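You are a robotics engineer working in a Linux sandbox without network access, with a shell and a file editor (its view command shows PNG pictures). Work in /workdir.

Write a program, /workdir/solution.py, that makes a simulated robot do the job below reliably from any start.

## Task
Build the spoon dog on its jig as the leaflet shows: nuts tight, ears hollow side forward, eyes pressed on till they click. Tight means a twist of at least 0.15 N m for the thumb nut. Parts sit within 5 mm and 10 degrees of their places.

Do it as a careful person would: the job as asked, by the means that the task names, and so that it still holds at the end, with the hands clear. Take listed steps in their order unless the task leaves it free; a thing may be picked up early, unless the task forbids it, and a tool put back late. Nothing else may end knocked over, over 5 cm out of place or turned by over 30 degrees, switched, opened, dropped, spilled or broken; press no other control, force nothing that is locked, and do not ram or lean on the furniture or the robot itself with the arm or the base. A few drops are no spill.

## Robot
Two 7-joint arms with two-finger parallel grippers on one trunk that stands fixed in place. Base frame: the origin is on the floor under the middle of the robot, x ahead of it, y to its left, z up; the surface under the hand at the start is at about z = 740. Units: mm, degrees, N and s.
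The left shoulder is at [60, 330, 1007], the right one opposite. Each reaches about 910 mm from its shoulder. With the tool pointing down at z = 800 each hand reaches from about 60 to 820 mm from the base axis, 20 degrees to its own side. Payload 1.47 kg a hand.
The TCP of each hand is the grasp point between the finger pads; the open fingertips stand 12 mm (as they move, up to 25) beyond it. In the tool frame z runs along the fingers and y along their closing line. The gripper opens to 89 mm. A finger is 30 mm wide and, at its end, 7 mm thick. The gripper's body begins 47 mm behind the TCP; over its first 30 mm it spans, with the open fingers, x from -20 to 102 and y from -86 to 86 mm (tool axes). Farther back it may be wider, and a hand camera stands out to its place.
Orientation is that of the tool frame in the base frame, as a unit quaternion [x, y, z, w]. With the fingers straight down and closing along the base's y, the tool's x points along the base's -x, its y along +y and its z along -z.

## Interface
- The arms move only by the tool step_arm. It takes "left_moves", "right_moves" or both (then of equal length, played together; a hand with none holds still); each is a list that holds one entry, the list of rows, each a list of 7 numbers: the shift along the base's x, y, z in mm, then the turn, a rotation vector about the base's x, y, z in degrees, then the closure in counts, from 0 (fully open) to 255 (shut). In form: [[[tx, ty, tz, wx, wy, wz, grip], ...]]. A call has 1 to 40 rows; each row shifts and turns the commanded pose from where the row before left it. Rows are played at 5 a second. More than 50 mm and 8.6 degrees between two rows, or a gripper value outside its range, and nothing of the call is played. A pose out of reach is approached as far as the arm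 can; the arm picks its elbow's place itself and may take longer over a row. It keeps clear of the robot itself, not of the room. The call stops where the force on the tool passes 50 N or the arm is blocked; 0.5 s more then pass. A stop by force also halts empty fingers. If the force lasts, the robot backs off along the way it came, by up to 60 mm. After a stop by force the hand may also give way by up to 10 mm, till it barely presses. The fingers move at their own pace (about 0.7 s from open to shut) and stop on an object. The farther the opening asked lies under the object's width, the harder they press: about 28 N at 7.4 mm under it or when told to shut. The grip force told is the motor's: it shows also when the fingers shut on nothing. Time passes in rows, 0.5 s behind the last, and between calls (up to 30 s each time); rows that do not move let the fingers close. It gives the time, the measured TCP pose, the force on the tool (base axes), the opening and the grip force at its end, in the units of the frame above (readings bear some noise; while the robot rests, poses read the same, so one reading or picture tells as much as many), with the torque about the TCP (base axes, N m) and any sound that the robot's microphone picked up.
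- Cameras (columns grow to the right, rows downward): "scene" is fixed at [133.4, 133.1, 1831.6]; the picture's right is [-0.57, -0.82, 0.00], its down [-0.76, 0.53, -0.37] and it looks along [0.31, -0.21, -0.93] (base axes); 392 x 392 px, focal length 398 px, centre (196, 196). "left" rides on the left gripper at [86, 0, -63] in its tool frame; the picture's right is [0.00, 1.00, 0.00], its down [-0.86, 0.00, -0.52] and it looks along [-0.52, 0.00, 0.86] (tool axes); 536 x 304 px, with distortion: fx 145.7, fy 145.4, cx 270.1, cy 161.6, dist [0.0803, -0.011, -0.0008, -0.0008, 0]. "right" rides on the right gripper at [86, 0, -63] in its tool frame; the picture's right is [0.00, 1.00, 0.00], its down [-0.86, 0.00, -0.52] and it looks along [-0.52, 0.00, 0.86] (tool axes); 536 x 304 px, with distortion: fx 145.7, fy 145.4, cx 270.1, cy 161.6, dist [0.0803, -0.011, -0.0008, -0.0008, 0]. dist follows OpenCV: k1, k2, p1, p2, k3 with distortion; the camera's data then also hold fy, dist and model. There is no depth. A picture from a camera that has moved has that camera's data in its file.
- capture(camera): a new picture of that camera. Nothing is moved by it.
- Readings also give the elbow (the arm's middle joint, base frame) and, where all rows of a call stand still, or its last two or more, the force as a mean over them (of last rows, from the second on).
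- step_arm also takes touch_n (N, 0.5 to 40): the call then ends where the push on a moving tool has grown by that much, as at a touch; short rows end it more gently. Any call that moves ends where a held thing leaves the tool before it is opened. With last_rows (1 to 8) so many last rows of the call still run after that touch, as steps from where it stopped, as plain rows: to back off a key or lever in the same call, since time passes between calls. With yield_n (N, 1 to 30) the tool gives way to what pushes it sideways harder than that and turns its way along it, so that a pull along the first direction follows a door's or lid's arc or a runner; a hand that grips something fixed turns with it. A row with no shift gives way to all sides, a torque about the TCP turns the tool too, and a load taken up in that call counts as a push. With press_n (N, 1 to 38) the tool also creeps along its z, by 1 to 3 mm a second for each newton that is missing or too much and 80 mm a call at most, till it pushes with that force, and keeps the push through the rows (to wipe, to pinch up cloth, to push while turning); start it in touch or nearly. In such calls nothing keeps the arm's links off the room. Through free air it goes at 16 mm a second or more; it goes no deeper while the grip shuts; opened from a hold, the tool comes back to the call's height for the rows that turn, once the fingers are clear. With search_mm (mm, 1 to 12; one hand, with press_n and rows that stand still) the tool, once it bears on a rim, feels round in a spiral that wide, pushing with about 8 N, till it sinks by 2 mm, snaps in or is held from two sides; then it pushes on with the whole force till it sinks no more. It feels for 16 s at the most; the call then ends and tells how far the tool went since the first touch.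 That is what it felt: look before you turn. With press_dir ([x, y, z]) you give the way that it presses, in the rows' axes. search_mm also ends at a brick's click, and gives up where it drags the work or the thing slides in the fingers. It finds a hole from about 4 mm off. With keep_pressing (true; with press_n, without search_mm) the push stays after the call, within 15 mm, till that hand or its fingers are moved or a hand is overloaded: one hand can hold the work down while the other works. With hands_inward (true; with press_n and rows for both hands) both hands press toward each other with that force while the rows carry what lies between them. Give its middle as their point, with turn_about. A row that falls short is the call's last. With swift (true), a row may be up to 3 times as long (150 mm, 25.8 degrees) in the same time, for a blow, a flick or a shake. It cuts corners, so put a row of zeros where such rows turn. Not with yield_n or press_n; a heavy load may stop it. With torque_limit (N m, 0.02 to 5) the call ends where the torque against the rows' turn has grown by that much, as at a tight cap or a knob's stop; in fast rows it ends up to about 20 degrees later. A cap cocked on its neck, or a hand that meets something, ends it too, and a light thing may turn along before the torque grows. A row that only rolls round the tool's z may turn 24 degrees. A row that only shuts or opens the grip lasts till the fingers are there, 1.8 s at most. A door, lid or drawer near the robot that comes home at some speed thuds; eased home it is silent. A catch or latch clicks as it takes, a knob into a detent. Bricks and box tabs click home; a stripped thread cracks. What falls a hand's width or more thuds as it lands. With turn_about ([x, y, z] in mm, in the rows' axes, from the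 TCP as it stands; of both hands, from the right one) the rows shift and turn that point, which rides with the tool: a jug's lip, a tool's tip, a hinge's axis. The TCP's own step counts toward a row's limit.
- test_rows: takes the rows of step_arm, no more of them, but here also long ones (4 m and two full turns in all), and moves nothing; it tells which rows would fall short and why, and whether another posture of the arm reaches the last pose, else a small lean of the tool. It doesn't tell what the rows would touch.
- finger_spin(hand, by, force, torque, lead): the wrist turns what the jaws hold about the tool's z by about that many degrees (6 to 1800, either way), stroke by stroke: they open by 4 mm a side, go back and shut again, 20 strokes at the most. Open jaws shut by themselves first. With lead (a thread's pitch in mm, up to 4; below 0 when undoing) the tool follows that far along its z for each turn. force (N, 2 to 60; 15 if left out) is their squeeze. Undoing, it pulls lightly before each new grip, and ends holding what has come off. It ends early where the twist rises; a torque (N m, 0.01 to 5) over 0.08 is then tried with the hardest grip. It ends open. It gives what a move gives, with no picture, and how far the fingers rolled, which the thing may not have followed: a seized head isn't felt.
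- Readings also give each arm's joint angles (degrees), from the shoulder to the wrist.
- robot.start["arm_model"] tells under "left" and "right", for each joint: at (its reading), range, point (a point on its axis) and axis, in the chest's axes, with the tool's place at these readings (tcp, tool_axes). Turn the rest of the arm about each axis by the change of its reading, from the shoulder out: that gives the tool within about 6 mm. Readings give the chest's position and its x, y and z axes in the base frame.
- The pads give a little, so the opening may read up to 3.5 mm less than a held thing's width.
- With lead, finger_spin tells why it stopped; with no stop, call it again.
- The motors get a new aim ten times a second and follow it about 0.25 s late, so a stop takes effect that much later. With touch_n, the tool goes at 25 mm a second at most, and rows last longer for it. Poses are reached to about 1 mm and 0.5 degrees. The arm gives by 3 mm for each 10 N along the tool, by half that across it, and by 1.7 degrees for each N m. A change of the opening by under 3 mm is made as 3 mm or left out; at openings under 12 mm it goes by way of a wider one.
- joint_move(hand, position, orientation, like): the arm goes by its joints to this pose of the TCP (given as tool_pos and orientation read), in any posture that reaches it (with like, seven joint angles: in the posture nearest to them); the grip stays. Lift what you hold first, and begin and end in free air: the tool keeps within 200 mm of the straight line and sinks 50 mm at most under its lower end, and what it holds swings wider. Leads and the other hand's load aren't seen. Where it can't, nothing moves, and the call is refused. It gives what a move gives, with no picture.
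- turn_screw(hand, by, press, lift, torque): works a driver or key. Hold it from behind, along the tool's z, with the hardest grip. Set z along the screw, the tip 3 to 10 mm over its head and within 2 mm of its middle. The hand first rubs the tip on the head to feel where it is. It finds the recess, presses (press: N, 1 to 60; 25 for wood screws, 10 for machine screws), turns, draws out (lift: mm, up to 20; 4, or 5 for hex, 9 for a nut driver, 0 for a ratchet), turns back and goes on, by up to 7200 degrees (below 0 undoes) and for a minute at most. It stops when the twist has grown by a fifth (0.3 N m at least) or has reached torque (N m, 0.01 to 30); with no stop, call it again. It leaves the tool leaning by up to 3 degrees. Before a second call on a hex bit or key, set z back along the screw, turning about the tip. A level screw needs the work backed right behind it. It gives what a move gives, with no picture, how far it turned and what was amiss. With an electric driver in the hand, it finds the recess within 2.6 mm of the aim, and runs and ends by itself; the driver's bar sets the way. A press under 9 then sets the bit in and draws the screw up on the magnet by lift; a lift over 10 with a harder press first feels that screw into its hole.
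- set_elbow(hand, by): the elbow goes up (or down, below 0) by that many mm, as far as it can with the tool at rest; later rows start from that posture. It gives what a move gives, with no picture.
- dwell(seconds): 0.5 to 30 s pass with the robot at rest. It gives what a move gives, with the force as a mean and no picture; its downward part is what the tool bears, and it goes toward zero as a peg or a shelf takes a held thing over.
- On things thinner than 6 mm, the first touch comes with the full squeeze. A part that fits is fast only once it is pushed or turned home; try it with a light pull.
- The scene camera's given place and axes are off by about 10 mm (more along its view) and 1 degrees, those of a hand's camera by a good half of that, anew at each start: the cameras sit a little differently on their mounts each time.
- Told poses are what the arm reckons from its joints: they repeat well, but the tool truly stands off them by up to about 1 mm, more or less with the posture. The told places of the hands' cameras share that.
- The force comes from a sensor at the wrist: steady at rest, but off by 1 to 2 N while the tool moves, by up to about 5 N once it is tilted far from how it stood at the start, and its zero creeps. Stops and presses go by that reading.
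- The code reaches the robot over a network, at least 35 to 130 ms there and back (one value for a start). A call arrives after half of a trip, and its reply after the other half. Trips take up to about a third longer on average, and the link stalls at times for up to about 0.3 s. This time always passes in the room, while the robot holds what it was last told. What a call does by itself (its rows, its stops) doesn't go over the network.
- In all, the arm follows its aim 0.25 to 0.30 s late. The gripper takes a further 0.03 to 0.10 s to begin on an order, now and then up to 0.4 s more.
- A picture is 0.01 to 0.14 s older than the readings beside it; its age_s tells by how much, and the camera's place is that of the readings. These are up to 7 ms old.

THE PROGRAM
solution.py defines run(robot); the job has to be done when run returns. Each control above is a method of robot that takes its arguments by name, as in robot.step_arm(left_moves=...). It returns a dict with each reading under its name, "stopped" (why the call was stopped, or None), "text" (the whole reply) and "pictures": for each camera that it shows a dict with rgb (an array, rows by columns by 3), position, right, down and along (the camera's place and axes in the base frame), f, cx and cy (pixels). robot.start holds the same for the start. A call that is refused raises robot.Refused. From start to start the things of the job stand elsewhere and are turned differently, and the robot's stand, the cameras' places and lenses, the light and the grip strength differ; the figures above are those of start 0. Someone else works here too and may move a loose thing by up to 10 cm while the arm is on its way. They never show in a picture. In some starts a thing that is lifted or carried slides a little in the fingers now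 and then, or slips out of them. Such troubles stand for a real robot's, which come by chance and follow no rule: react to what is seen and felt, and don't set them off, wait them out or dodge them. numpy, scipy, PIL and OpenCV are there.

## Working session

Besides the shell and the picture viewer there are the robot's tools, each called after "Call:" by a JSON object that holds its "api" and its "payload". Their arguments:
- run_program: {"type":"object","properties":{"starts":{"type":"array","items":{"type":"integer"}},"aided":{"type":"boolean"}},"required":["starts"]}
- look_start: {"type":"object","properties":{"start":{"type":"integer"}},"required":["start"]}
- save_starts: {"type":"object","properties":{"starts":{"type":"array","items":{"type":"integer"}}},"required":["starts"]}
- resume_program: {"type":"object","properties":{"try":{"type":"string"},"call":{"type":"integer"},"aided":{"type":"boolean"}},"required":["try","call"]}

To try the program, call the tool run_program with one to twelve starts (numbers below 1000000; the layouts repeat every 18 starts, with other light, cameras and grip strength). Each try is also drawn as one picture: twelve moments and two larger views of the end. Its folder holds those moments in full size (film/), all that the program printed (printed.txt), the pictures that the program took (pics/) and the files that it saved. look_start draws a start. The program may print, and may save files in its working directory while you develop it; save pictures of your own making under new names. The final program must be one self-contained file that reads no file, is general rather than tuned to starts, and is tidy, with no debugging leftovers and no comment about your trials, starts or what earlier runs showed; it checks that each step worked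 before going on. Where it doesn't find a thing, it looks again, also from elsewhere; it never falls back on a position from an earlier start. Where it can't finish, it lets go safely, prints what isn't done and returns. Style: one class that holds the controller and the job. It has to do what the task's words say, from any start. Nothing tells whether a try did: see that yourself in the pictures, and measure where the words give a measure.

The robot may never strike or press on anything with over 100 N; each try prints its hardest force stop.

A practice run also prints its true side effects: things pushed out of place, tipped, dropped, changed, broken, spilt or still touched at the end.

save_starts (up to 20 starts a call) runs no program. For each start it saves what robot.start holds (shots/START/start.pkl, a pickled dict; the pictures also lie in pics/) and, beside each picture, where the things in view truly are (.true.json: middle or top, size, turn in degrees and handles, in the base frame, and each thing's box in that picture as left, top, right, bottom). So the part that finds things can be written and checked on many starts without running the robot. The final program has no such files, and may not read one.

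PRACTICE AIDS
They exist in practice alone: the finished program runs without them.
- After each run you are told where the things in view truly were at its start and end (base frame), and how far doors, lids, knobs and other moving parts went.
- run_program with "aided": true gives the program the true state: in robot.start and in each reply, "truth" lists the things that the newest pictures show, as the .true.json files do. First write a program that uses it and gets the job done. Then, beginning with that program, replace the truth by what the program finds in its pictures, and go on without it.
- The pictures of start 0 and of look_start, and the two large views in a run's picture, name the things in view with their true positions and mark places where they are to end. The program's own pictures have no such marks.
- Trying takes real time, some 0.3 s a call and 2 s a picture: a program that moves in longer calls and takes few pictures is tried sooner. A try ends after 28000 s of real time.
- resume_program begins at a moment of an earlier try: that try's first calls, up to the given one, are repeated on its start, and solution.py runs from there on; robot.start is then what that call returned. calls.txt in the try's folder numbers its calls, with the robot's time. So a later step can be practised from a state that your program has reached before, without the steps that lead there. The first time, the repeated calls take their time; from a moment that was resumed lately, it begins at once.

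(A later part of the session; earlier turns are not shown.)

```bash
cd /workdir && ls && wc -l src/*.py
```

```text
__pycache__
bak
build.py
ck.py
cl
dev.py
dog.py
harness.py
kin.py
lg
lib.py
mock.py
pics
py
runs
shots
solution.py
src
start0
stat.py
tmp
    78 src/a_head.py
   103 src/b_mesh.py
   177 src/c_hand.py
   200 src/d_models.py
   296 src/e_fit.py
   375 src/f_find.py
    84 src/g_grasp.py
   394 src/h_robot.py
   185 src/i_plan.py
   333 src/j_job.py
  2225 total
```

```bash
cd /workdir && cat src/j_job.py
```

```text
    # ------------------------------------------------------------ taking and leaving things

    def side_views(self, hand, base, away):
        """Two tool poses beside the given one that show what is before the fingers from different sides."""
        offsets = np.array(list(itertools.product((-50, -25, 0), (-45, -25, 0, 25, 45), (0, 25, 55))), float)
        moves = offsets @ np.array([base[:3, 0], base[:3, 1], away])
        tools = np.array([shift(move * share) @ base for move in moves for share in (0.25, 0.5, 0.75, 1)] + [base])
        clear = self.tool_room(hand, tools)
        joints, awkward = inverse(self.arms[hand], np.concatenate([tools[3::4], [base]]))
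        fine = (clear[:-1].reshape(-1, 4).min(1) > min(12, clear[-1] - 2)) & np.isfinite(awkward[:-1])
        fine &= np.abs(joints[:-1] - joints[-1]).max(1) < 60
        if not fine.any():
            raise Trouble(f"the {hand} hand has no room to look")
        return [tools[3::4][np.where(fine, offsets @ [-0.6, side, -0.4], -np.inf).argmax()] for side in (1, -1)]

    def come_up_to(self, hand, target, away, short):
        """Brings the tool to that many mm short of a pose, by way of places that show it from different sides.
        Returns the pictures from these places."""
        near, base = shift(away * short) @ target, shift(away * (short + 25)) @ target
        first, second = self.side_views(hand, base, away)
        self.travel(hand, first, 2)
        pictures = [self.picture(hand)]
        for way in ((base, second), (base, near)):
            self.line(hand, *way, stride=20.0, rest=2)
            pictures.append(self.picture(hand))
        return pictures

    def locate(self, pictures, thing, T):
        """The pose, near the given one, that a loose or held thing has in close pictures."""
        seen = make_thing(thing.kind, T)
        level = stands(seen) and not self.holder(thing)
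        doubt = np.array([2.5, 2.5, 1.5, *((0.4, 0.4, 2.5) if level else (3, 3, 4))])
        if len(thing.likes) > 1 and not level:
            doubt[3:] = 8
        others = [each for each in self.things if each is not thing]
        if self.holder(thing):
            fingers = make_kind("fingers", finger_mesh(self.gap(self.holder(thing))), 9.0)
            others.append(make_thing(fingers, self.tool(self.holder(thing))))
        score = fit(pictures, seen, doubt, others, rounds=4)
        self.note("locate", thing.name, score, "was", thing.score, untwist(inv(T) @ seen.pose) * [1, 1, 1, 57.3, 57.3, 57.3])
        if score < min(0.33, 0.6 * thing.score):
            raise Lost(thing, f"the {thing.name} isn't where it was")
        if len(thing.likes) > 1:
            return shift(middle_of(seen)) @ pose(Rotation.align_vectors(seen.pose[:3, 2], T[:3, 2])[0].as_matrix() @ T[:3, :3]) @ shift(-thing.middle)
        return seen.pose

    def take(self, thing, way, T):
        """Closes a hand on a thing that has about that pose."""
        hand, giver, tip = way.hand, self.holder(thing), finger_tip(way.width)
        self.set_gap(hand, opening(way.width))
        points = apply(inv(way.tool), thing.points)
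        depth = tip - points[(np.abs(points[:, 0]) < 20) & (np.abs(points[:, 1]) < way.width / 2 + 12), 2].min()
        short = min(depth, 40) + 10
        T = self.locate(self.come_up_to(hand, T @ way.tool, -(T @ way.tool)[:3, 2], short), thing, T)
        target = T @ way.tool
        if not giver:
            thing.pose = T
            if self.room(target[None], opening(way.width), around(self.obstacles(hand, thing), target[:3, 3]))[0] < -0.7:
                raise Trouble(f"no room for the fingers at the {thing.name}")
        self.line(hand, target @ shift(0, 0, 5 - short), stride=5.0)
        met = self.feel(hand, target, 5.0, 4.0)
        off = (inv(target) @ self.tool(hand))[:3, 3]
        self.note("at grasp", thing.name, off, met)
        if off[2] < -2.5:
            self.line(hand, self.tool(hand) @ shift(0, 0, -short))
            raise Lost(thing, f"the fingers met something at the {thing.name}")
        self.set_gap(hand, 0.0)
        self.note("closed", self.gap(hand), "for", way.width, self.readings[hand + "_ft_force"])
        if not way.width - 4.5 < self.gap(hand) < way.width + 2.5:
            self.let_go(hand, short, way.width)
            raise Lost(thing, f"the fingers didn't close on the {thing.name}")
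        in_hand = inv(self.tool(hand)) @ T
        thing.in_hand = shift(0, -apply(in_hand, way.centre)[1], 0) @ in_hand
        if giver:
            self.let_go(giver, 50, thing.width)
        thing.width, thing.centre, thing.gap = way.width, way.centre, self.gap(hand)
        self.held[hand], thing.pose = thing, self.tool(hand) @ thing.in_hand

    def let_go(self, hand, distance, width):
        """Opens the fingers and draws them back."""
        self.held[hand] = None
        self.set_gap(hand, opening(width))
        backs = [self.tool(hand) @ shift(0, 0, -length) for length in (distance, distance / 2, 12)]
        reached = np.isfinite(inverse(self.arms[hand], np.array(backs), self.joints(hand))[1])
        self.line(hand, backs[reached.argmax() if reached.any() else -1], stride=8.0)

    def lift(self, hand):
        """Raises what a hand has just taken, slantwise if something is over it."""
        ways = [Z] + [unit(turn(Z, yaw)[:3, 0] + rise * Z) for rise in (1.2, 0.4) for yaw in range(0, 360, 45)]
        lengths = np.array([13, 18, 24, 30, 37, 45])
        tools = np.array([shift(way * length) @ self.tool(hand) for way in ways for length in lengths])
        clear = self.tool_room(hand, tools).reshape(len(ways), -1)
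        best = 0 if clear[0].min() > 2 else clear.clip(None, 8).min(1).argmax()
        self.line(hand, shift(ways[best] * 45) @ self.tool(hand), stride=6.0)
        self.check_hold(hand)

    def check_hold(self, hand):
        thing = self.held[hand]
        if self.gap(hand) < thing.gap - max(0.8, 0.3 * thing.gap):
            self.held[hand] = None
            raise Lost(thing, f"the {thing.name} slipped out of the fingers")

    def measure_hold(self, hand, pictures):
        """Fits the pose that a thing has in the hand to that hand's pictures; returns how far it was off."""
        self.check_hold(hand)
        thing = self.held[hand]
        own = [Record(**{**vars(picture), "told": np.eye(4), "load": picture.load[:0]}) for picture in pictures]
        fits, centre = [], apply(thing.in_hand, thing.centre)
        ray = unit((centre - self.mounts[hand][:3, 3]) * [1, 0, 1])
        for doubt, axes in (([0.6, 0.4, 0.03, 1.2, 1.5, 1.2], np.column_stack([np.cross(Y, ray), Y, ray])),
                            ([1, 0.6, 3, 2.5, 7, 4], np.eye(3))):
            seen = make_thing(thing.kind, thing.in_hand)
            seen.score = fit(own, seen, np.array(doubt), axes=pose(axes, centre), rounds=4)
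            fits.append(seen)
        seen = fits[int(fits[1].score > 1.15 * fits[0].score + 0.02)]
        self.note("in hand", thing.name, [round(each.score, 2) for each in fits], seen.marks,
                  apply(seen.pose, thing.centre) - apply(thing.in_hand, thing.centre), untwist(seen.pose @ inv(thing.in_hand))[3:] * 57.3)
        change = apart(thing.kind, seen.pose, thing.in_hand)
        thing.in_hand = seen.pose
        thing.pose = self.tool(hand) @ thing.in_hand
        return change

    def set_aside(self, hand, goal):
        """Sets what a hand holds down on the table."""
        thing = self.held[hand]
        self.travel(hand, shift(0, 0, 25) @ goal @ inv(thing.in_hand), 2)
        self.measure_hold(hand, [self.picture(hand)])
        target = goal @ inv(thing.in_hand)
        self.line(hand, shift(0, 0, 6) @ target, stride=6.0)
        self.feel(hand, shift(0, 0, -4) @ target, 3.0, 1.5)
        self.note("set down", thing.name, (inv(goal) @ thing.pose)[:3, 3])
        self.let_go(hand, 40, thing.width)

    def carry_out(self, way):
        """Does the next move of a plan: takes its thing, sets it down or passes it on."""
        hand, thing = way.hand, way.thing
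        self.note("way", thing.name, hand, way.then, way.cost, "width", way.width, "tip", apply(way.tool, finger_tip(way.width) * Z),
                  "z", way.tool[:3, 2], "leans", [round(angle((T @ way.tool)[:3, 2], -Z)) for T in way.poses])
        self.park(other(hand))
        if not self.held[hand]:
            self.take(thing, way, way.poses[0])
            self.lift(hand)
        elif way.then == "set down":
            self.set_aside(hand, way.poses[-1])
        else:
            self.travel(hand, way.meeting @ inv(thing.in_hand), 2)
            self.measure_hold(hand, [self.picture(hand)])
            self.take(thing, way.taker, thing.pose)

    # ------------------------------------------------------------ mounting

    def align(self, pictures, support):
        """Fits the pose that a support has for the hand that took the pictures, and carries the dog along."""
        before, turns = support.pose, [1.0, 1.0, 3.0]
        if support.kind is not SKULL:
            support.pose = pose(self.jig.pose[:3, :3], middle_of(support)) @ shift(-support.middle)
            turns = [0.03, 0.03, 0.1]
        score = fit(pictures, support, np.array([1.8, 1.8, 1.2, *turns]),
                    [each for each in self.things if each not in self.held.values()], rounds=4)
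        change = shift(middle_of(support) - apply(before, support.middle))
        self.note("align", support.name, score, support.marks, untwist(inv(before) @ support.pose) * [1, 1, 1, 57.3, 57.3, 57.3])
        if score < 0.22:
            support.pose = before
            raise Trouble(f"the {support.name} isn't as it should be")
        for thing in self.things:
            if thing is not support and support.kind is not SKULL and (thing.placed or thing is self.jig):
                thing.pose = change @ thing.pose

    def press(self, hand, force, rows=6, **options):
        """Pushes straight down with that force."""
        self.play(hand, self.still(hand, rows), press_n=force, press_dir=[0, 0, -1], **options)

    def insert(self, hand, step, like):
        """Lowers the held part onto its seat from just over it; tells how far short of the seat it stays."""
        thing, goal = self.held[hand], self.find(step.support).pose @ step.seat @ like
        if len(thing.likes) > 1:
            goal = goal @ turn(Z, heading(inv(goal) @ thing.pose) * goal[2, 2])
        target = goal @ inv(thing.in_hand)

        def short():
            return thing.pose[2, 3] - goal[2, 3]

        for height in (5, 2.5):
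            self.line(hand, shift(0, 0, step.entry + height) @ target, stride=2.0)
        self.note("  over", thing.pose[:3, 3] - goal[:3, 3])
        for force in (4, 4, 6, 6, 8, 8):
            before = short()
            met = self.feel(hand, shift(0, 0, -before - 2.5) @ self.tool(hand), force, 2.0 if before > 8 else 1.0)
            self.note("  down", thing.pose[:3, 3] - goal[:3, 3], met, self.readings[hand + "_ft_force"])
            if not met or short() < step.stops + 1.5 or force > 4 and before - short() < 0.4:
                break
        return short()

    def tighten(self, hand, step):
        """Spins a nut down its stud till it is tight."""
        thing, self.held[hand], rolled = self.held[hand], None, 0.0
        for _ in range(6):
            reply = self.call("finger_spin", hand=hand, by=1800, force=20, torque=NUT_TORQUE, lead=PITCH)
            self.grip[hand] = counts(self.gap(hand))
            rolled += reply.get("fingers rolled", 0.0)
            self.note("spin", rolled, (self.tool(hand) @ thing.in_hand)[:3, 3] - (self.find(SPINE).pose @ step.seat)[:3, 3])
            if "torque asked for" in (reply["stopped"] or ""):
                return True
            if rolled * PITCH / 360 > step.entry + 2:
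                break
        return False

    def click_on(self, hand, step):
        """Presses an eye onto its pin till it clicks: between the fingers, and if it slides there, from above."""
        start = self.tool(hand)
        for force in (10, 15, 20):
            if not self.clicked() and start[2, 3] - self.tool(hand)[2, 3] < 4:
                self.press(hand, force)
                self.note("press", force, self.tool(hand)[:3, 3] - start[:3, 3], self.readings[hand + "_ft_force"])
        self.let_go(hand, 35, self.held[hand].width)
        if self.clicked():
            return True
        top = apply(self.find(SKULL).pose @ step.seat, (EYE.points[:, 2].max() + finger_tip(0)) * Z)
        tools = np.array([facing(top, yaw) for yaw in range(0, 360, 15)])
        points = self.obstacles(hand, step.part)
        awkward, joints = self.posture_cost(hand, tools, thinned(points, 12.0))
        awkward += np.abs(joints - self.joints(hand)).max(1) / 60 - self.room(tools, 0, around(points, top)).clip(None, 3)
        target = tools[awkward.argmin()]
        self.set_gap(hand, 0.0)
        self.travel(hand, shift(0, 0, 25) @ target)
        self.line(hand, shift(0, 0, 8) @ target, stride=5.0)
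        self.feel(hand, shift(0, 0, -3) @ target, 4.0, 1.5)
        self.note("tips", self.tool(hand)[:3, 3] - target[:3, 3])
        for force in (20, 29, 38):
            if not self.clicked():
                self.press(hand, force)
                self.note("tips", force, self.tool(hand)[:3, 3] - target[:3, 3], self.readings[hand + "_ft_force"])
        self.line(hand, shift(0, 0, 30) @ target, stride=6.0)
        self.set_gap(hand, 20.0)
        return self.clicked()

    def clicked(self):
        return any("snap" in sound or "click" in sound for sound in self.sounds)

    def mount(self, step, way):
        """Puts the part that a hand holds in its place, lets go and checks the result."""
        hand, thing, support = way.hand, way.thing, self.find(step.support)
        self.park(other(hand))
        like = inv(support.pose @ step.seat) @ way.poses[-1]
        pictures = self.come_up_to(hand, way.poses[-1] @ inv(thing.in_hand), Z, step.entry + 9)
        self.measure_hold(hand, pictures)
        self.align(pictures, support)
        self.sounds, step.part = [], thing
        short = self.insert(hand, step, like)
        if short > step.stops + 3.5:
            self.line(hand, shift(0, 0, step.entry + 10 - short) @ self.tool(hand), stride=5.0)
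            raise Trouble(f"the {step.name} stays {short:.1f} mm short of its seat")
        fast = True
        if step.finish == "click":
            fast = self.click_on(hand, step)
        else:
            fast = step.finish == "rest" or self.tighten(hand, step)
            self.let_go(hand, 35, thing.width)
        self.inspect(hand, step, thing)
        if not fast:
            raise Trouble(f"the {step.name} isn't fast")
        thing.placed, step.thing = True, thing

    def inspect(self, hand, step, thing):
        """Checks in new pictures that a part sits in its place."""
        thing.pose = goal = self.find(step.support).pose @ step.seat
        base, pictures = self.tool(hand), []
        for view in self.side_views(hand, base, Z):
            self.line(hand, base, view, rest=2)
            pictures.append(self.picture(hand))
        pivot = shift(goal[:3, 3] + Z * (POST_TOP + 10) * (step.seat[2, 3] < 0))
        score = fit(pictures, thing, np.array([0.6, 0.6, 2.0, 2.5, 2.5, 2.5]), self.things, pivot, rounds=4)
        self.note("inspect", step.name, score, thing.marks, middle_of(thing) - apply(goal, thing.middle), untwist(inv(goal) @ thing.pose)[3:] * 57.3)
        if score < 0.25:
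            raise Lost(thing, f"the {step.name} isn't in its place")
        thing.pose = goal

    # ------------------------------------------------------------ the job

    def way_to_clear(self, step):
        """The next move in setting aside what a hand holds to no purpose, or what lies where the dog is to stand."""
        things = [thing for thing in self.held.values() if thing and thing.kind is not step.kind]
        if not any(self.held.values()) and step in self.steps[:5]:
            things = [thing for thing in self.things
                      if thing.kind in (NUT, EYE) and not thing.placed and on_slab(middle_of(thing), self.jig, -4)]
        for thing in things:
            hands = [self.holder(thing)] if self.holder(thing) else HANDS
            way = min(itertools.islice(self.ways_aside(thing, hands), 3), key=lambda way: way.cost, default=None)
            if way:
                way.thing = thing
                return way
        return None

    def next_way(self, step):
        """The next move toward a step's end."""
        things = [thing for thing in self.things if thing.kind is step.kind and not thing.placed]
        if not things:
            self.search([step.kind])
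            things = [thing for thing in self.things if thing.kind is step.kind and not thing.placed]
        if not things:
            raise Trouble(f"no {step.kind.name} is to be seen")
        things = [thing for thing in things if self.holder(thing)] or things
        return self.way_to_clear(step) or self.plan(sorted(things, key=lambda thing: -thing.pose[2, 2]), step)

    def do(self, step):
        """Does one step of the leaflet, with new tries after mishaps."""
        mishaps = []
        for _ in range(40):
            way = None
            try:
                if self.lost_at is not None and not any(self.held.values()):
                    self.search(self.missing())
                way = self.next_way(step)
                if way.then == "mount" and self.holder(way.thing):
                    return self.mount(step, way)
                self.carry_out(way)
            except Trouble as trouble:
                self.note("TROUBLE", trouble)
                mishaps.append(str(trouble))
                if way:
                    self.shun(way)
                if isinstance(trouble, Lost) and not self.holder(trouble.thing):
                    self.things.remove(trouble.thing)
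                    self.lost_at = middle_of(trouble.thing)
                if len(mishaps) > 10 or not way and mishaps.count(mishaps[-1]) > 1:
                    break
        raise Trouble(f"the {step.name} can't be mounted: {mishaps[-1] if mishaps else 'too many moves'}")

    def prepare(self):
        pictures = self.find_the_jig()
        self.calibrate_cameras(pictures)
        self.search(self.missing(), pictures[6:])
```

```bash
cd /workdir && mkdir -p bak/src_ctx5 && cp src/*.py bak/src_ctx5/ && cat src/h_robot.py
```

```text
# ---------------------------------------------------------------- the controller and the job

class Trouble(Exception):
    """A step didn't go as planned."""


class Lost(Trouble):
    """A thing isn't where it was thought to be."""

    def __init__(self, thing, message):
        super().__init__(message)
        self.thing = thing


def facing(place, yaw=0.0, lean=0.0):
    """A tool pose with the fingers down, leaning that far away from the camera's side."""
    return shift(place) @ turn(Z, yaw) @ turn(Y, 180 - lean)


def other(hand):
    return HANDS[hand == "left"]


class SpoonDog:
    def __init__(self, robot):
        self.robot = robot
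        self.readings = dict(robot.start)
        self.arms = {hand: make_arm(robot.start["arm_model"][hand], robot.start["chest position"]) for hand in HANDS}
        self.mounts = {hand: MOUNT.copy() for hand in HANDS}
        self.grip = {hand: 0.0 for hand in HANDS}
        self.held = {hand: None for hand in HANDS}
        self.things = []
        self.steps = leaflet_steps()
        self.jig = None
        self.sounds = []
        self.lost_at = None
        self.shunned = collections.defaultdict(float)
        self.unexplored = TALLEST_PART

    # ------------------------------------------------------------ readings and single calls

    def tool(self, hand):
        rotation = Rotation.from_quat(self.readings[hand + "_orientation"]).as_matrix()
        return pose(rotation, self.readings[hand + "_tool_pos"])

    def joints(self, hand):
        return np.array(self.readings[hand + "_joint angles"], float)

    def gap(self, hand):
        return float(self.readings[hand + "_finger_gap"])

    def call(self, control, **arguments):
        try:
            reply = getattr(self.robot, control)(**arguments)
        except self.robot.Refused as refusal:
            raise Trouble(f"{control} was refused: {refusal}") from refusal
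        if "left_tool_pos" in reply or "right_tool_pos" in reply:
            self.readings.update(reply)
            for hand, thing in self.held.items():
                if thing:
                    thing.pose = self.tool(hand) @ thing.in_hand
        if reply.get("heard"):
            self.sounds.append(str(reply["heard"]))
            self.note("heard", reply["heard"])
        return reply

    def play(self, hand, rows, **options):
        """Plays rows with one hand and tells why they were stopped, if they were."""
        for first in range(0, len(rows), 40):
            stopped = self.call("step_arm", **{hand + "_moves": [rows[first:first + 40]]}, **options)["stopped"]
            if stopped and self.held[hand] and "left the tool" in stopped:
                thing, self.held[hand] = self.held[hand], None
                raise Lost(thing, f"the {thing.name} slipped out of the fingers")
            if stopped:
                return stopped
        return None

    def still(self, hand, count=1):
        return [[0.0] * 6 + [self.grip[hand]]] * count

    def line(self, hand, *tools, stride=25.0, rest=1):
        """Moves the tool straight through the poses."""
        for way in (tools, tools[-1:]):
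            stopped = self.play(hand, rows_along([self.tool(hand), *way], self.grip[hand], stride) + self.still(hand, rest))
            miss = inv(tools[-1]) @ self.tool(hand)
            if stopped or norm(miss[:3, 3]) > 25 or turned(miss) > 8:
                break
            if norm(miss[:3, 3]) < 2 + stride / 6 and turned(miss) < 3:
                return
        raise Trouble(f"the {hand} hand didn't get where it was sent: {stopped or 'it fell short'}")

    def set_gap(self, hand, gap):
        if self.grip[hand] != counts(gap):
            self.grip[hand] = counts(gap)
            self.play(hand, self.still(hand))

    def picture(self, hand):
        shot = self.call("capture", camera=hand)["pictures"][hand]
        picture = make_picture(shot, hand, round(self.gap(hand), 1), self.mounts)
        if self.held[hand]:
            picture.load = apply(self.held[hand].in_hand, self.held[hand].mesh.faces)
        return picture

    def feel(self, hand, target, force, stride=2.0, **options):
        """Moves the tool slowly to a pose and tells whether it met something on the way."""
        rows = rows_along([self.tool(hand), target], self.grip[hand], stride) + self.still(hand)
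        return bool(self.play(hand, rows, touch_n=force, **options))

    # ------------------------------------------------------------ keeping clear

    def above_floor(self, tools, points):
        """For each tool pose, how far points that ride with the tool stay from the floor and the wall."""
        heights = tools[:, 2, :3] @ points.T + tools[:, 2, 3:]
        least = heights.min(1) - TABLE - self.unexplored
        if self.jig:
            wall = self.jig.pose[0, 3] + TABLE_TOP[0][1]
            least = np.minimum(least, wall - (tools[:, 0, :3] @ points.T + tools[:, 0, 3:]).max(1))
        rows, columns = np.nonzero((heights < TABLE + 40) & (least > 0)[:, None])
        low = (tools[rows, :3, :3] @ points[columns, :, None])[..., 0] + tools[rows, :3, 3]
        np.minimum.at(least, rows, low[:, 2] - floor_under(low, self.things))
        return least

    def obstacles(self, hand, skip=None, with_other=True):
        """Points on all that a hand has to keep clear of."""
        points = [apply(thing.pose, thing.points) for thing in self.things if thing not in (skip, self.held[hand])]
        if with_other:
            points.append(apply(self.tool(other(hand)), hand_points(round(self.gap(other(hand))))))
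        return np.concatenate(points + [TRUNK])

    def room(self, tools, gap, points):
        """For each tool pose, how far the hand stays from the floor, which it may graze, and from the points."""
        clear = self.above_floor(tools, hand_points(round(gap))) + 1.0
        free = clear > 0
        clear[free] = np.minimum(clear[free], hand_clearance(tools[free], gap, points))
        return clear

    def load_room(self, hand, tools, points):
        """For each tool pose, how far what the hand holds stays from the floor and from the points."""
        if not self.held[hand]:
            return np.full(len(tools), np.inf)
        load = apply(self.held[hand].in_hand, thinned(self.held[hand].points, 4.0))
        nearest = cKDTree(points).query(apply(tools, load), distance_upper_bound=30)[0].min(1)
        return np.minimum(nearest, self.above_floor(tools, load))

    def tool_room(self, hand, tools):
        """For each tool pose, how far the hand as it is, and what it holds, stay from all else."""
        points = self.obstacles(hand)
        near = cKDTree(tools[:, :3, 3]).query(points, distance_upper_bound=300)[0]
        points = np.concatenate([points[near < 60], thinned(points[(near >= 60) & (near < 300)], 6.0), TRUNK[:1]])
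        return np.minimum(self.room(tools, self.gap(hand), points), self.load_room(hand, tools, points))

    def arm_room(self, hand, joints, points):
        """For each posture, how far the arm's links stay from the table and the points."""
        middles, radii = link_balls(self.arms[hand], joints)
        distance = np.minimum(cKDTree(points).query(middles, distance_upper_bound=130)[0], middles[..., 2] - TABLE)
        return (distance - radii).min(1)

    def between_arms(self, hand, joints, their_joints):
        """For postures of both arms, how far the links of one stay from the links of the other."""
        middles, radii = link_balls(self.arms[hand], joints)
        theirs = link_balls(self.arms[other(hand)], their_joints)[0]
        return (norm(middles[:, :, None] - theirs[:, None]) - radii - radii[:, None]).min((1, 2))

    def path_room(self, hand, joints):
        """How far the arm, the hand and what it holds stay from all else along a path of postures."""
        tools, theirs = forward(self.arms[hand], joints)[0], self.joints(other(hand))[None]
        links = np.minimum(self.arm_room(hand, joints, thinned(self.obstacles(hand), 10.0)),
                           self.between_arms(hand, joints, theirs))
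        middles, radii = link_balls(self.arms[other(hand)], theirs)
        to_hand = hand_distance(apply(inv(tools), middles[0]).reshape(-1, 3), self.gap(hand)).reshape(len(tools), -1)
        return np.minimum(self.tool_room(hand, tools), np.minimum(links, (to_hand - radii).min(1)) + 12)

    def posture_cost(self, hand, tools, points):
        """How awkward each tool pose is for the arm; infinite out of reach or with a link at the points."""
        if not len(tools):
            return np.zeros(0), np.zeros((0, 7))
        joints, awkward = inverse(self.arms[hand], tools)
        return np.where(self.arm_room(hand, joints, points) > 0, awkward, np.inf), joints

    # ------------------------------------------------------------ longer moves

    def lifted(self, hand, joints, height):
        """A posture with the tool about that much higher, drawn in toward the shoulder."""
        if not height:
            return joints
        arm = self.arms[hand]
        tool = forward(arm, joints[None])[0]
        inward = (arm.point[0] - tool[0, :3, 3]) * [1, 1, 0]
        tool[0, :3, 3] += height * (Z + unit(inward) * np.clip((norm(inward) - 450) / 300, 0, 0.7))
        result = inverse(arm, tool, joints, 10)[0][0]
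        result[6] = joints[6]
        return result

    def route(self, hand, goal):
        """A clear path of postures to the goal; over anything that may stand on the table if it leads far."""
        arm, start, best = self.arms[hand], self.joints(hand), (-np.inf, None)
        ends = forward(arm, np.array([start, goal]))[0]
        lowest = [apply(T, self.riding_points(hand))[:, 2].min() for T in ends]
        rises = [(0, 0), (0, 50), (50, 50), (50, 120), (120, 50), (120, 120), (200, 200), (280, 280)]
        if norm((ends[0] - ends[1])[:2, 3]) > 130:
            rises.insert(0, np.maximum(0, TABLE + TALLEST_PART + 20 - np.array(lowest)))
        for back, (first, last) in itertools.product((0, 70), rises):
            out, before = (inverse(arm, (T @ shift(0, 0, -back))[None], joints, 8)[0][0] if back else joints
                           for T, joints in zip(ends, (start, goal)))
            stops = [start, out, self.lifted(hand, out, first), self.lifted(hand, before, last), before, goal]
            steps = [int((np.abs(b - a) * [3, 3, 2, 2, 1.3, 1.3, 0.8]).max() / 3) + 1 for a, b in zip(stops, stops[1:])]
            path = np.vstack([np.linspace(a, b, count + 1) for a, b, count in zip(stops, stops[1:], steps)])
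            clear = self.path_room(hand, path)
            along = np.concatenate([[0], np.cumsum(norm(np.diff(forward(arm, path)[0][:, :3, 3], axis=0)))])
            wanted = np.minimum(20, np.minimum(clear[0] + 0.15 * along, clear[-1] + 0.15 * (along[-1] - along)))
            spare = (clear - wanted).min()
            if spare > -1.5:
                return path
            if spare > best[0] and clear.min() > min(4, clear[0] - 1, clear[-1] - 1):
                best = (spare, path)
        if best[1] is None:
            raise Trouble(f"no clear way for the {hand} hand")
        return best[1]

    def riding_points(self, hand):
        """Points on a hand and on what it holds, in the tool's axes."""
        points, thing = hand_points(round(self.gap(hand))), self.held[hand]
        return np.concatenate([points, apply(thing.in_hand, thing.points)]) if thing else points

    def travel(self, hand, target, rest=1):
        """Takes the tool to a pose by a clear way."""
        arm = self.arms[hand]
        goal, awkward = inverse(arm, target[None])
        if not np.isfinite(awkward[0]):
            raise Trouble(f"out of the {hand} hand's reach")
        tools = forward(arm, self.route(hand, goal[0]))[0]
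        off_start, off_end = self.tool(hand)[:3, 3] - tools[0, :3, 3], target[:3, 3] - tools[-1, :3, 3]
        tools[:, :3, 3] += np.linspace(off_start, off_end, len(tools))
        self.line(hand, *tools[1:-1], target, stride=30.0 if self.held[hand] else 42.0, rest=rest)

    def park(self, hand):
        """Takes a hand out of the other's way."""
        if np.abs(self.joints(hand) - REST_POSTURE)[:6].max() > 25:
            joints = np.append(REST_POSTURE[:6], self.joints(hand)[6].clip(-120, 120))
            self.travel(hand, forward(self.arms[hand], joints[None])[0][0], 0)

    # ------------------------------------------------------------ looking about

    def look_at(self, hand, target, wish, distance, yaw=None, margin=20.0):
        """A picture of a point, from about that far and as nearly from the wished direction as can be."""
        tools = [facing((0, 0, 0), around, lean) @ turn(Z, roll) for around in range(0, 360, 20)
                 for lean, roll in ((0, 0), (-20, 0), (20, 0), (-40, 0), (40, 0), (-60, 0), (25, 90), (25, -90))]
        sights = [(turn(X, tilt)[:3, 2] * distance * farther, tilt, farther)
                  for tilt in (0, 14, 28) for farther in (1.0, 1.25, 1.6, 2.2)]
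        tools = np.array([T @ shift(-apply(MOUNT, sight)) for T in tools for sight, _, _ in sights])
        tools[:, :3, 3] += target
        cost = np.tile([(tilt / 30) ** 2 + 4 * (farther - 1) for _, tilt, farther in sights], len(tools) // len(sights))
        cost += (angle((tools @ MOUNT)[:, :3, 3] - target, wish) / 15) ** 2
        if yaw is not None:
            cost += (angle(tools[:, :3, 0] * [1, 1, 0], facing((0, 0, 0), yaw)[:3, 0]) / 40) ** 2
        points = thinned(self.obstacles(hand, with_other=False), 8.0)
        for group in np.array_split(np.argsort(cost), 12):
            group = group[self.tool_room(hand, tools[group]) >= margin]
            awkward, joints = self.posture_cost(hand, tools[group], points)
            total = cost[group] + awkward + (np.abs(joints - self.joints(hand)) * [1, 1, 1, 1, 1, 1, 0.6]).max(1) / 60
            if np.isfinite(total).any():
                self.travel(hand, tools[group[total.argmin()]], 2)
                return self.picture(hand)
        raise Trouble(f"the {hand} hand can't look at {np.round(target)}")

    def find_the_jig(self):
        """Finds the jig and the leaflet from high above, and the cameras' rough places on the hands."""
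        pictures = []
        for spots in ([(370, 40, -10), (440, 170, 10), (380, 320, 35)], [(520, 150, 60), (300, 100, 0)]):
            for hand, side in zip(HANDS, (1, -1)):
                self.park(other(hand))
                for x, y, yaw in spots:
                    self.travel(hand, facing((x, side * y + 50, 1070), side * yaw))
                    pictures.append(self.picture(hand))
                self.mounts[hand] = mount_by_fingers([picture for picture in pictures if picture.hand == hand])
            found = find_jig(pictures)
            if found is not None:
                self.jig = make_thing(JIG, found)
                self.things += [self.jig, make_thing(LEAFLET, find_leaflet(pictures, self.jig))]
                return pictures
        raise Trouble("the jig isn't to be seen")

    def calibrate_cameras(self, pictures):
        """Looks at the jig from several sides with each hand and fits the cameras' poses."""
        for hand, side in zip(HANDS[::-1], (-1, 1)):
            self.park(other(hand))
            for wish, yaw, gap in (((-0.5, 0.6, 1), 50, OPEN), ((-0.7, -0.5, 1), 110, 50), ((0.1, -0.1, 1), 190, 20),
                                   ((0, 0.5, 1), 270, OPEN)):
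                self.set_gap(hand, gap)
                pictures.append(self.look_at(hand, middle_of(self.jig) - 40 * Z, np.multiply(wish, [1, side, 1]), 235,
                                             side * yaw, 25.0))
        poses = []
        for hand in HANDS:
            own = [picture for picture in pictures if picture.hand == hand]
            jig = make_thing(JIG, self.jig.pose)
            fit(own[-4:], jig, np.array([6, 6, 4, 0.3, 0.3, 1.5]))
            score = calibrate(own, jig, np.array([4, 4, 1.5, 0.1, 0.1, 1]))
            self.note("calibration", hand, score, untwist(inv(MOUNT) @ self.mounts[hand]) * [1, 1, 1, 57.3, 57.3, 57.3], jig.pose[:3, 3], heading(jig.pose))
            if score < 0.3:
                raise Trouble(f"the {hand} camera's pictures don't fit the jig")
            poses.append(jig.pose)
        self.jig.pose = poses[0] @ twist(untwist(inv(poses[0]) @ poses[1]) / 2)

    def survey(self, spots, distance=260, wish=Z - 0.15 * X):
        """Pictures of the table from above each of the spots."""
        pictures = []
        for hand in sorted(HANDS, key=lambda hand: -np.abs(self.joints(hand) - REST_POSTURE)[:6].max()):
            shoulders = np.array([self.arms[each].point[0] for each in (hand, other(hand))])
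            for spot in spots:
                if norm(shoulders - spot).argmin() == 0:
                    self.park(other(hand))
                    try:
                        pictures.append(self.look_at(hand, spot, wish, distance))
                    except Trouble as trouble:
                        self.note("survey", trouble)
        return pictures

    def table_spots(self):
        offsets = [(-150, 380), (30, 380), (200, 360), (0, 190), (-160, 190), (-160, 0), (-160, -190), (0, -190),
                   (190, -270), (190, -400), (20, -380), (-150, -380)]
        return [self.jig.pose[:3, 3] + (x, y - 13, -12) for x, y in offsets]

    def find(self, kind):
        return next((thing for thing in self.things if thing.kind is kind), None)

    def missing(self):
        """The kinds of the parts that the job needs and whose places aren't known."""
        kinds = [step.kind for step in self.steps]
        for thing in self.things:
            if thing.kind in kinds:
                kinds.remove(thing.kind)
        return kinds

    def forget_absent(self, pictures):
        """Drops the loose things that the pictures should show and don't."""
        for thing in list(self.things):
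            close = [picture for picture in nearest_pictures(pictures, thing, 4)
                     if norm(camera(picture)[:3, 3] - middle_of(thing)) < 400]
            if thing.kind not in (JIG, LEAFLET) and not thing.placed and thing not in self.held.values() and len(close) > 1:
                others = [each for each in self.things if each is not thing]
                seen = make_thing(thing.kind, thing.pose)
                score = fit(close, seen, np.array([1.5, 1.5, 0.5, 0.2, 0.2, 1.0]), others)
                if score < 0.6 * thing.score and seen.marks > 12:
                    self.note("absent", thing.name, score, thing.score)
                    self.things.remove(thing)

    def take_stock(self, pictures, least):
        """Finds in the pictures the boards and parts whose places aren't known. Returns the doubtful finds."""
        self.forget_absent(pictures)
        for kind in (SPOON_BOARD, FITTINGS_BOARD):
            if not self.find(kind):
                boards = [thing for thing in self.things if thing.slab]
                self.things += filter(None, [find_board(pictures, kind, self.jig, boards)])
        for board, kind, rest in RESTS:
            if kind in self.missing() and self.find(board):
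                thing = make_thing(kind, self.find(board).pose @ rest)
                if all(norm(middle_of(thing) - middle_of(each)) > 15 for each in self.things if each.kind is kind):
                    thing.score = fit(nearest_pictures(pictures, thing, 4), thing, np.array([1, 1, 0.5, 1, 1, 1]), self.things)
                    self.things += [thing] * (thing.score > 0.33)
        (x0, x1), (y0, y1) = TABLE_TOP
        doubtful = []
        for black, height in ((False, TALLEST_PART + 4), (True, 35)):
            kinds = [kind for kind in self.missing() if (kind.colour == BLACK) == black]
            if kinds:
                corner = self.jig.pose[:3, 3] * [1, 1, 0] + TABLE * Z
                found, others = find_parts(pictures, self.jig, self.things, kinds, corner + (x0 - 8, y0 - 8, -2),
                                           corner + (x1, y1 + 8, height), least)
                self.things += found
                doubtful += others
                self.note("found", [(thing.name, round(thing.score, 2), middle_of(thing).round()) for thing in found])
        return [thing for thing in doubtful if thing.kind in self.missing()]

    def search(self, kinds, pictures=()):
        """Looks for what is missing till these kinds are found: where a thing was last lost, then all over the
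        table, then closer."""
        pictures, doubtful, near, self.lost_at = list(pictures), [], self.lost_at, None
        for stage in range(near is None, 4):
            if stage == 0:
                pictures += self.survey([near * [1, 1, 0] + (x, y, TABLE) for x, y in ((-70, -70), (60, -60), (60, 60), (-70, 70))], 230)
            elif stage == 1:
                self.unexplored = TALLEST_PART
                pictures += self.survey(self.table_spots())
            else:
                for wish in ((-0.7, 0.5, 1), (-0.2, -0.8, 1), (0.3, 0.3, 1)):
                    pictures += self.survey([middle_of(thing) for thing in doubtful[:3]], 130, wish)
            doubtful = self.take_stock(pictures, 0.4 if stage < 3 else 0.27)
            self.unexplored = 0.0
            if not set(kinds) & set(self.missing()):
                return

    def note(self, *words):
        pass
```

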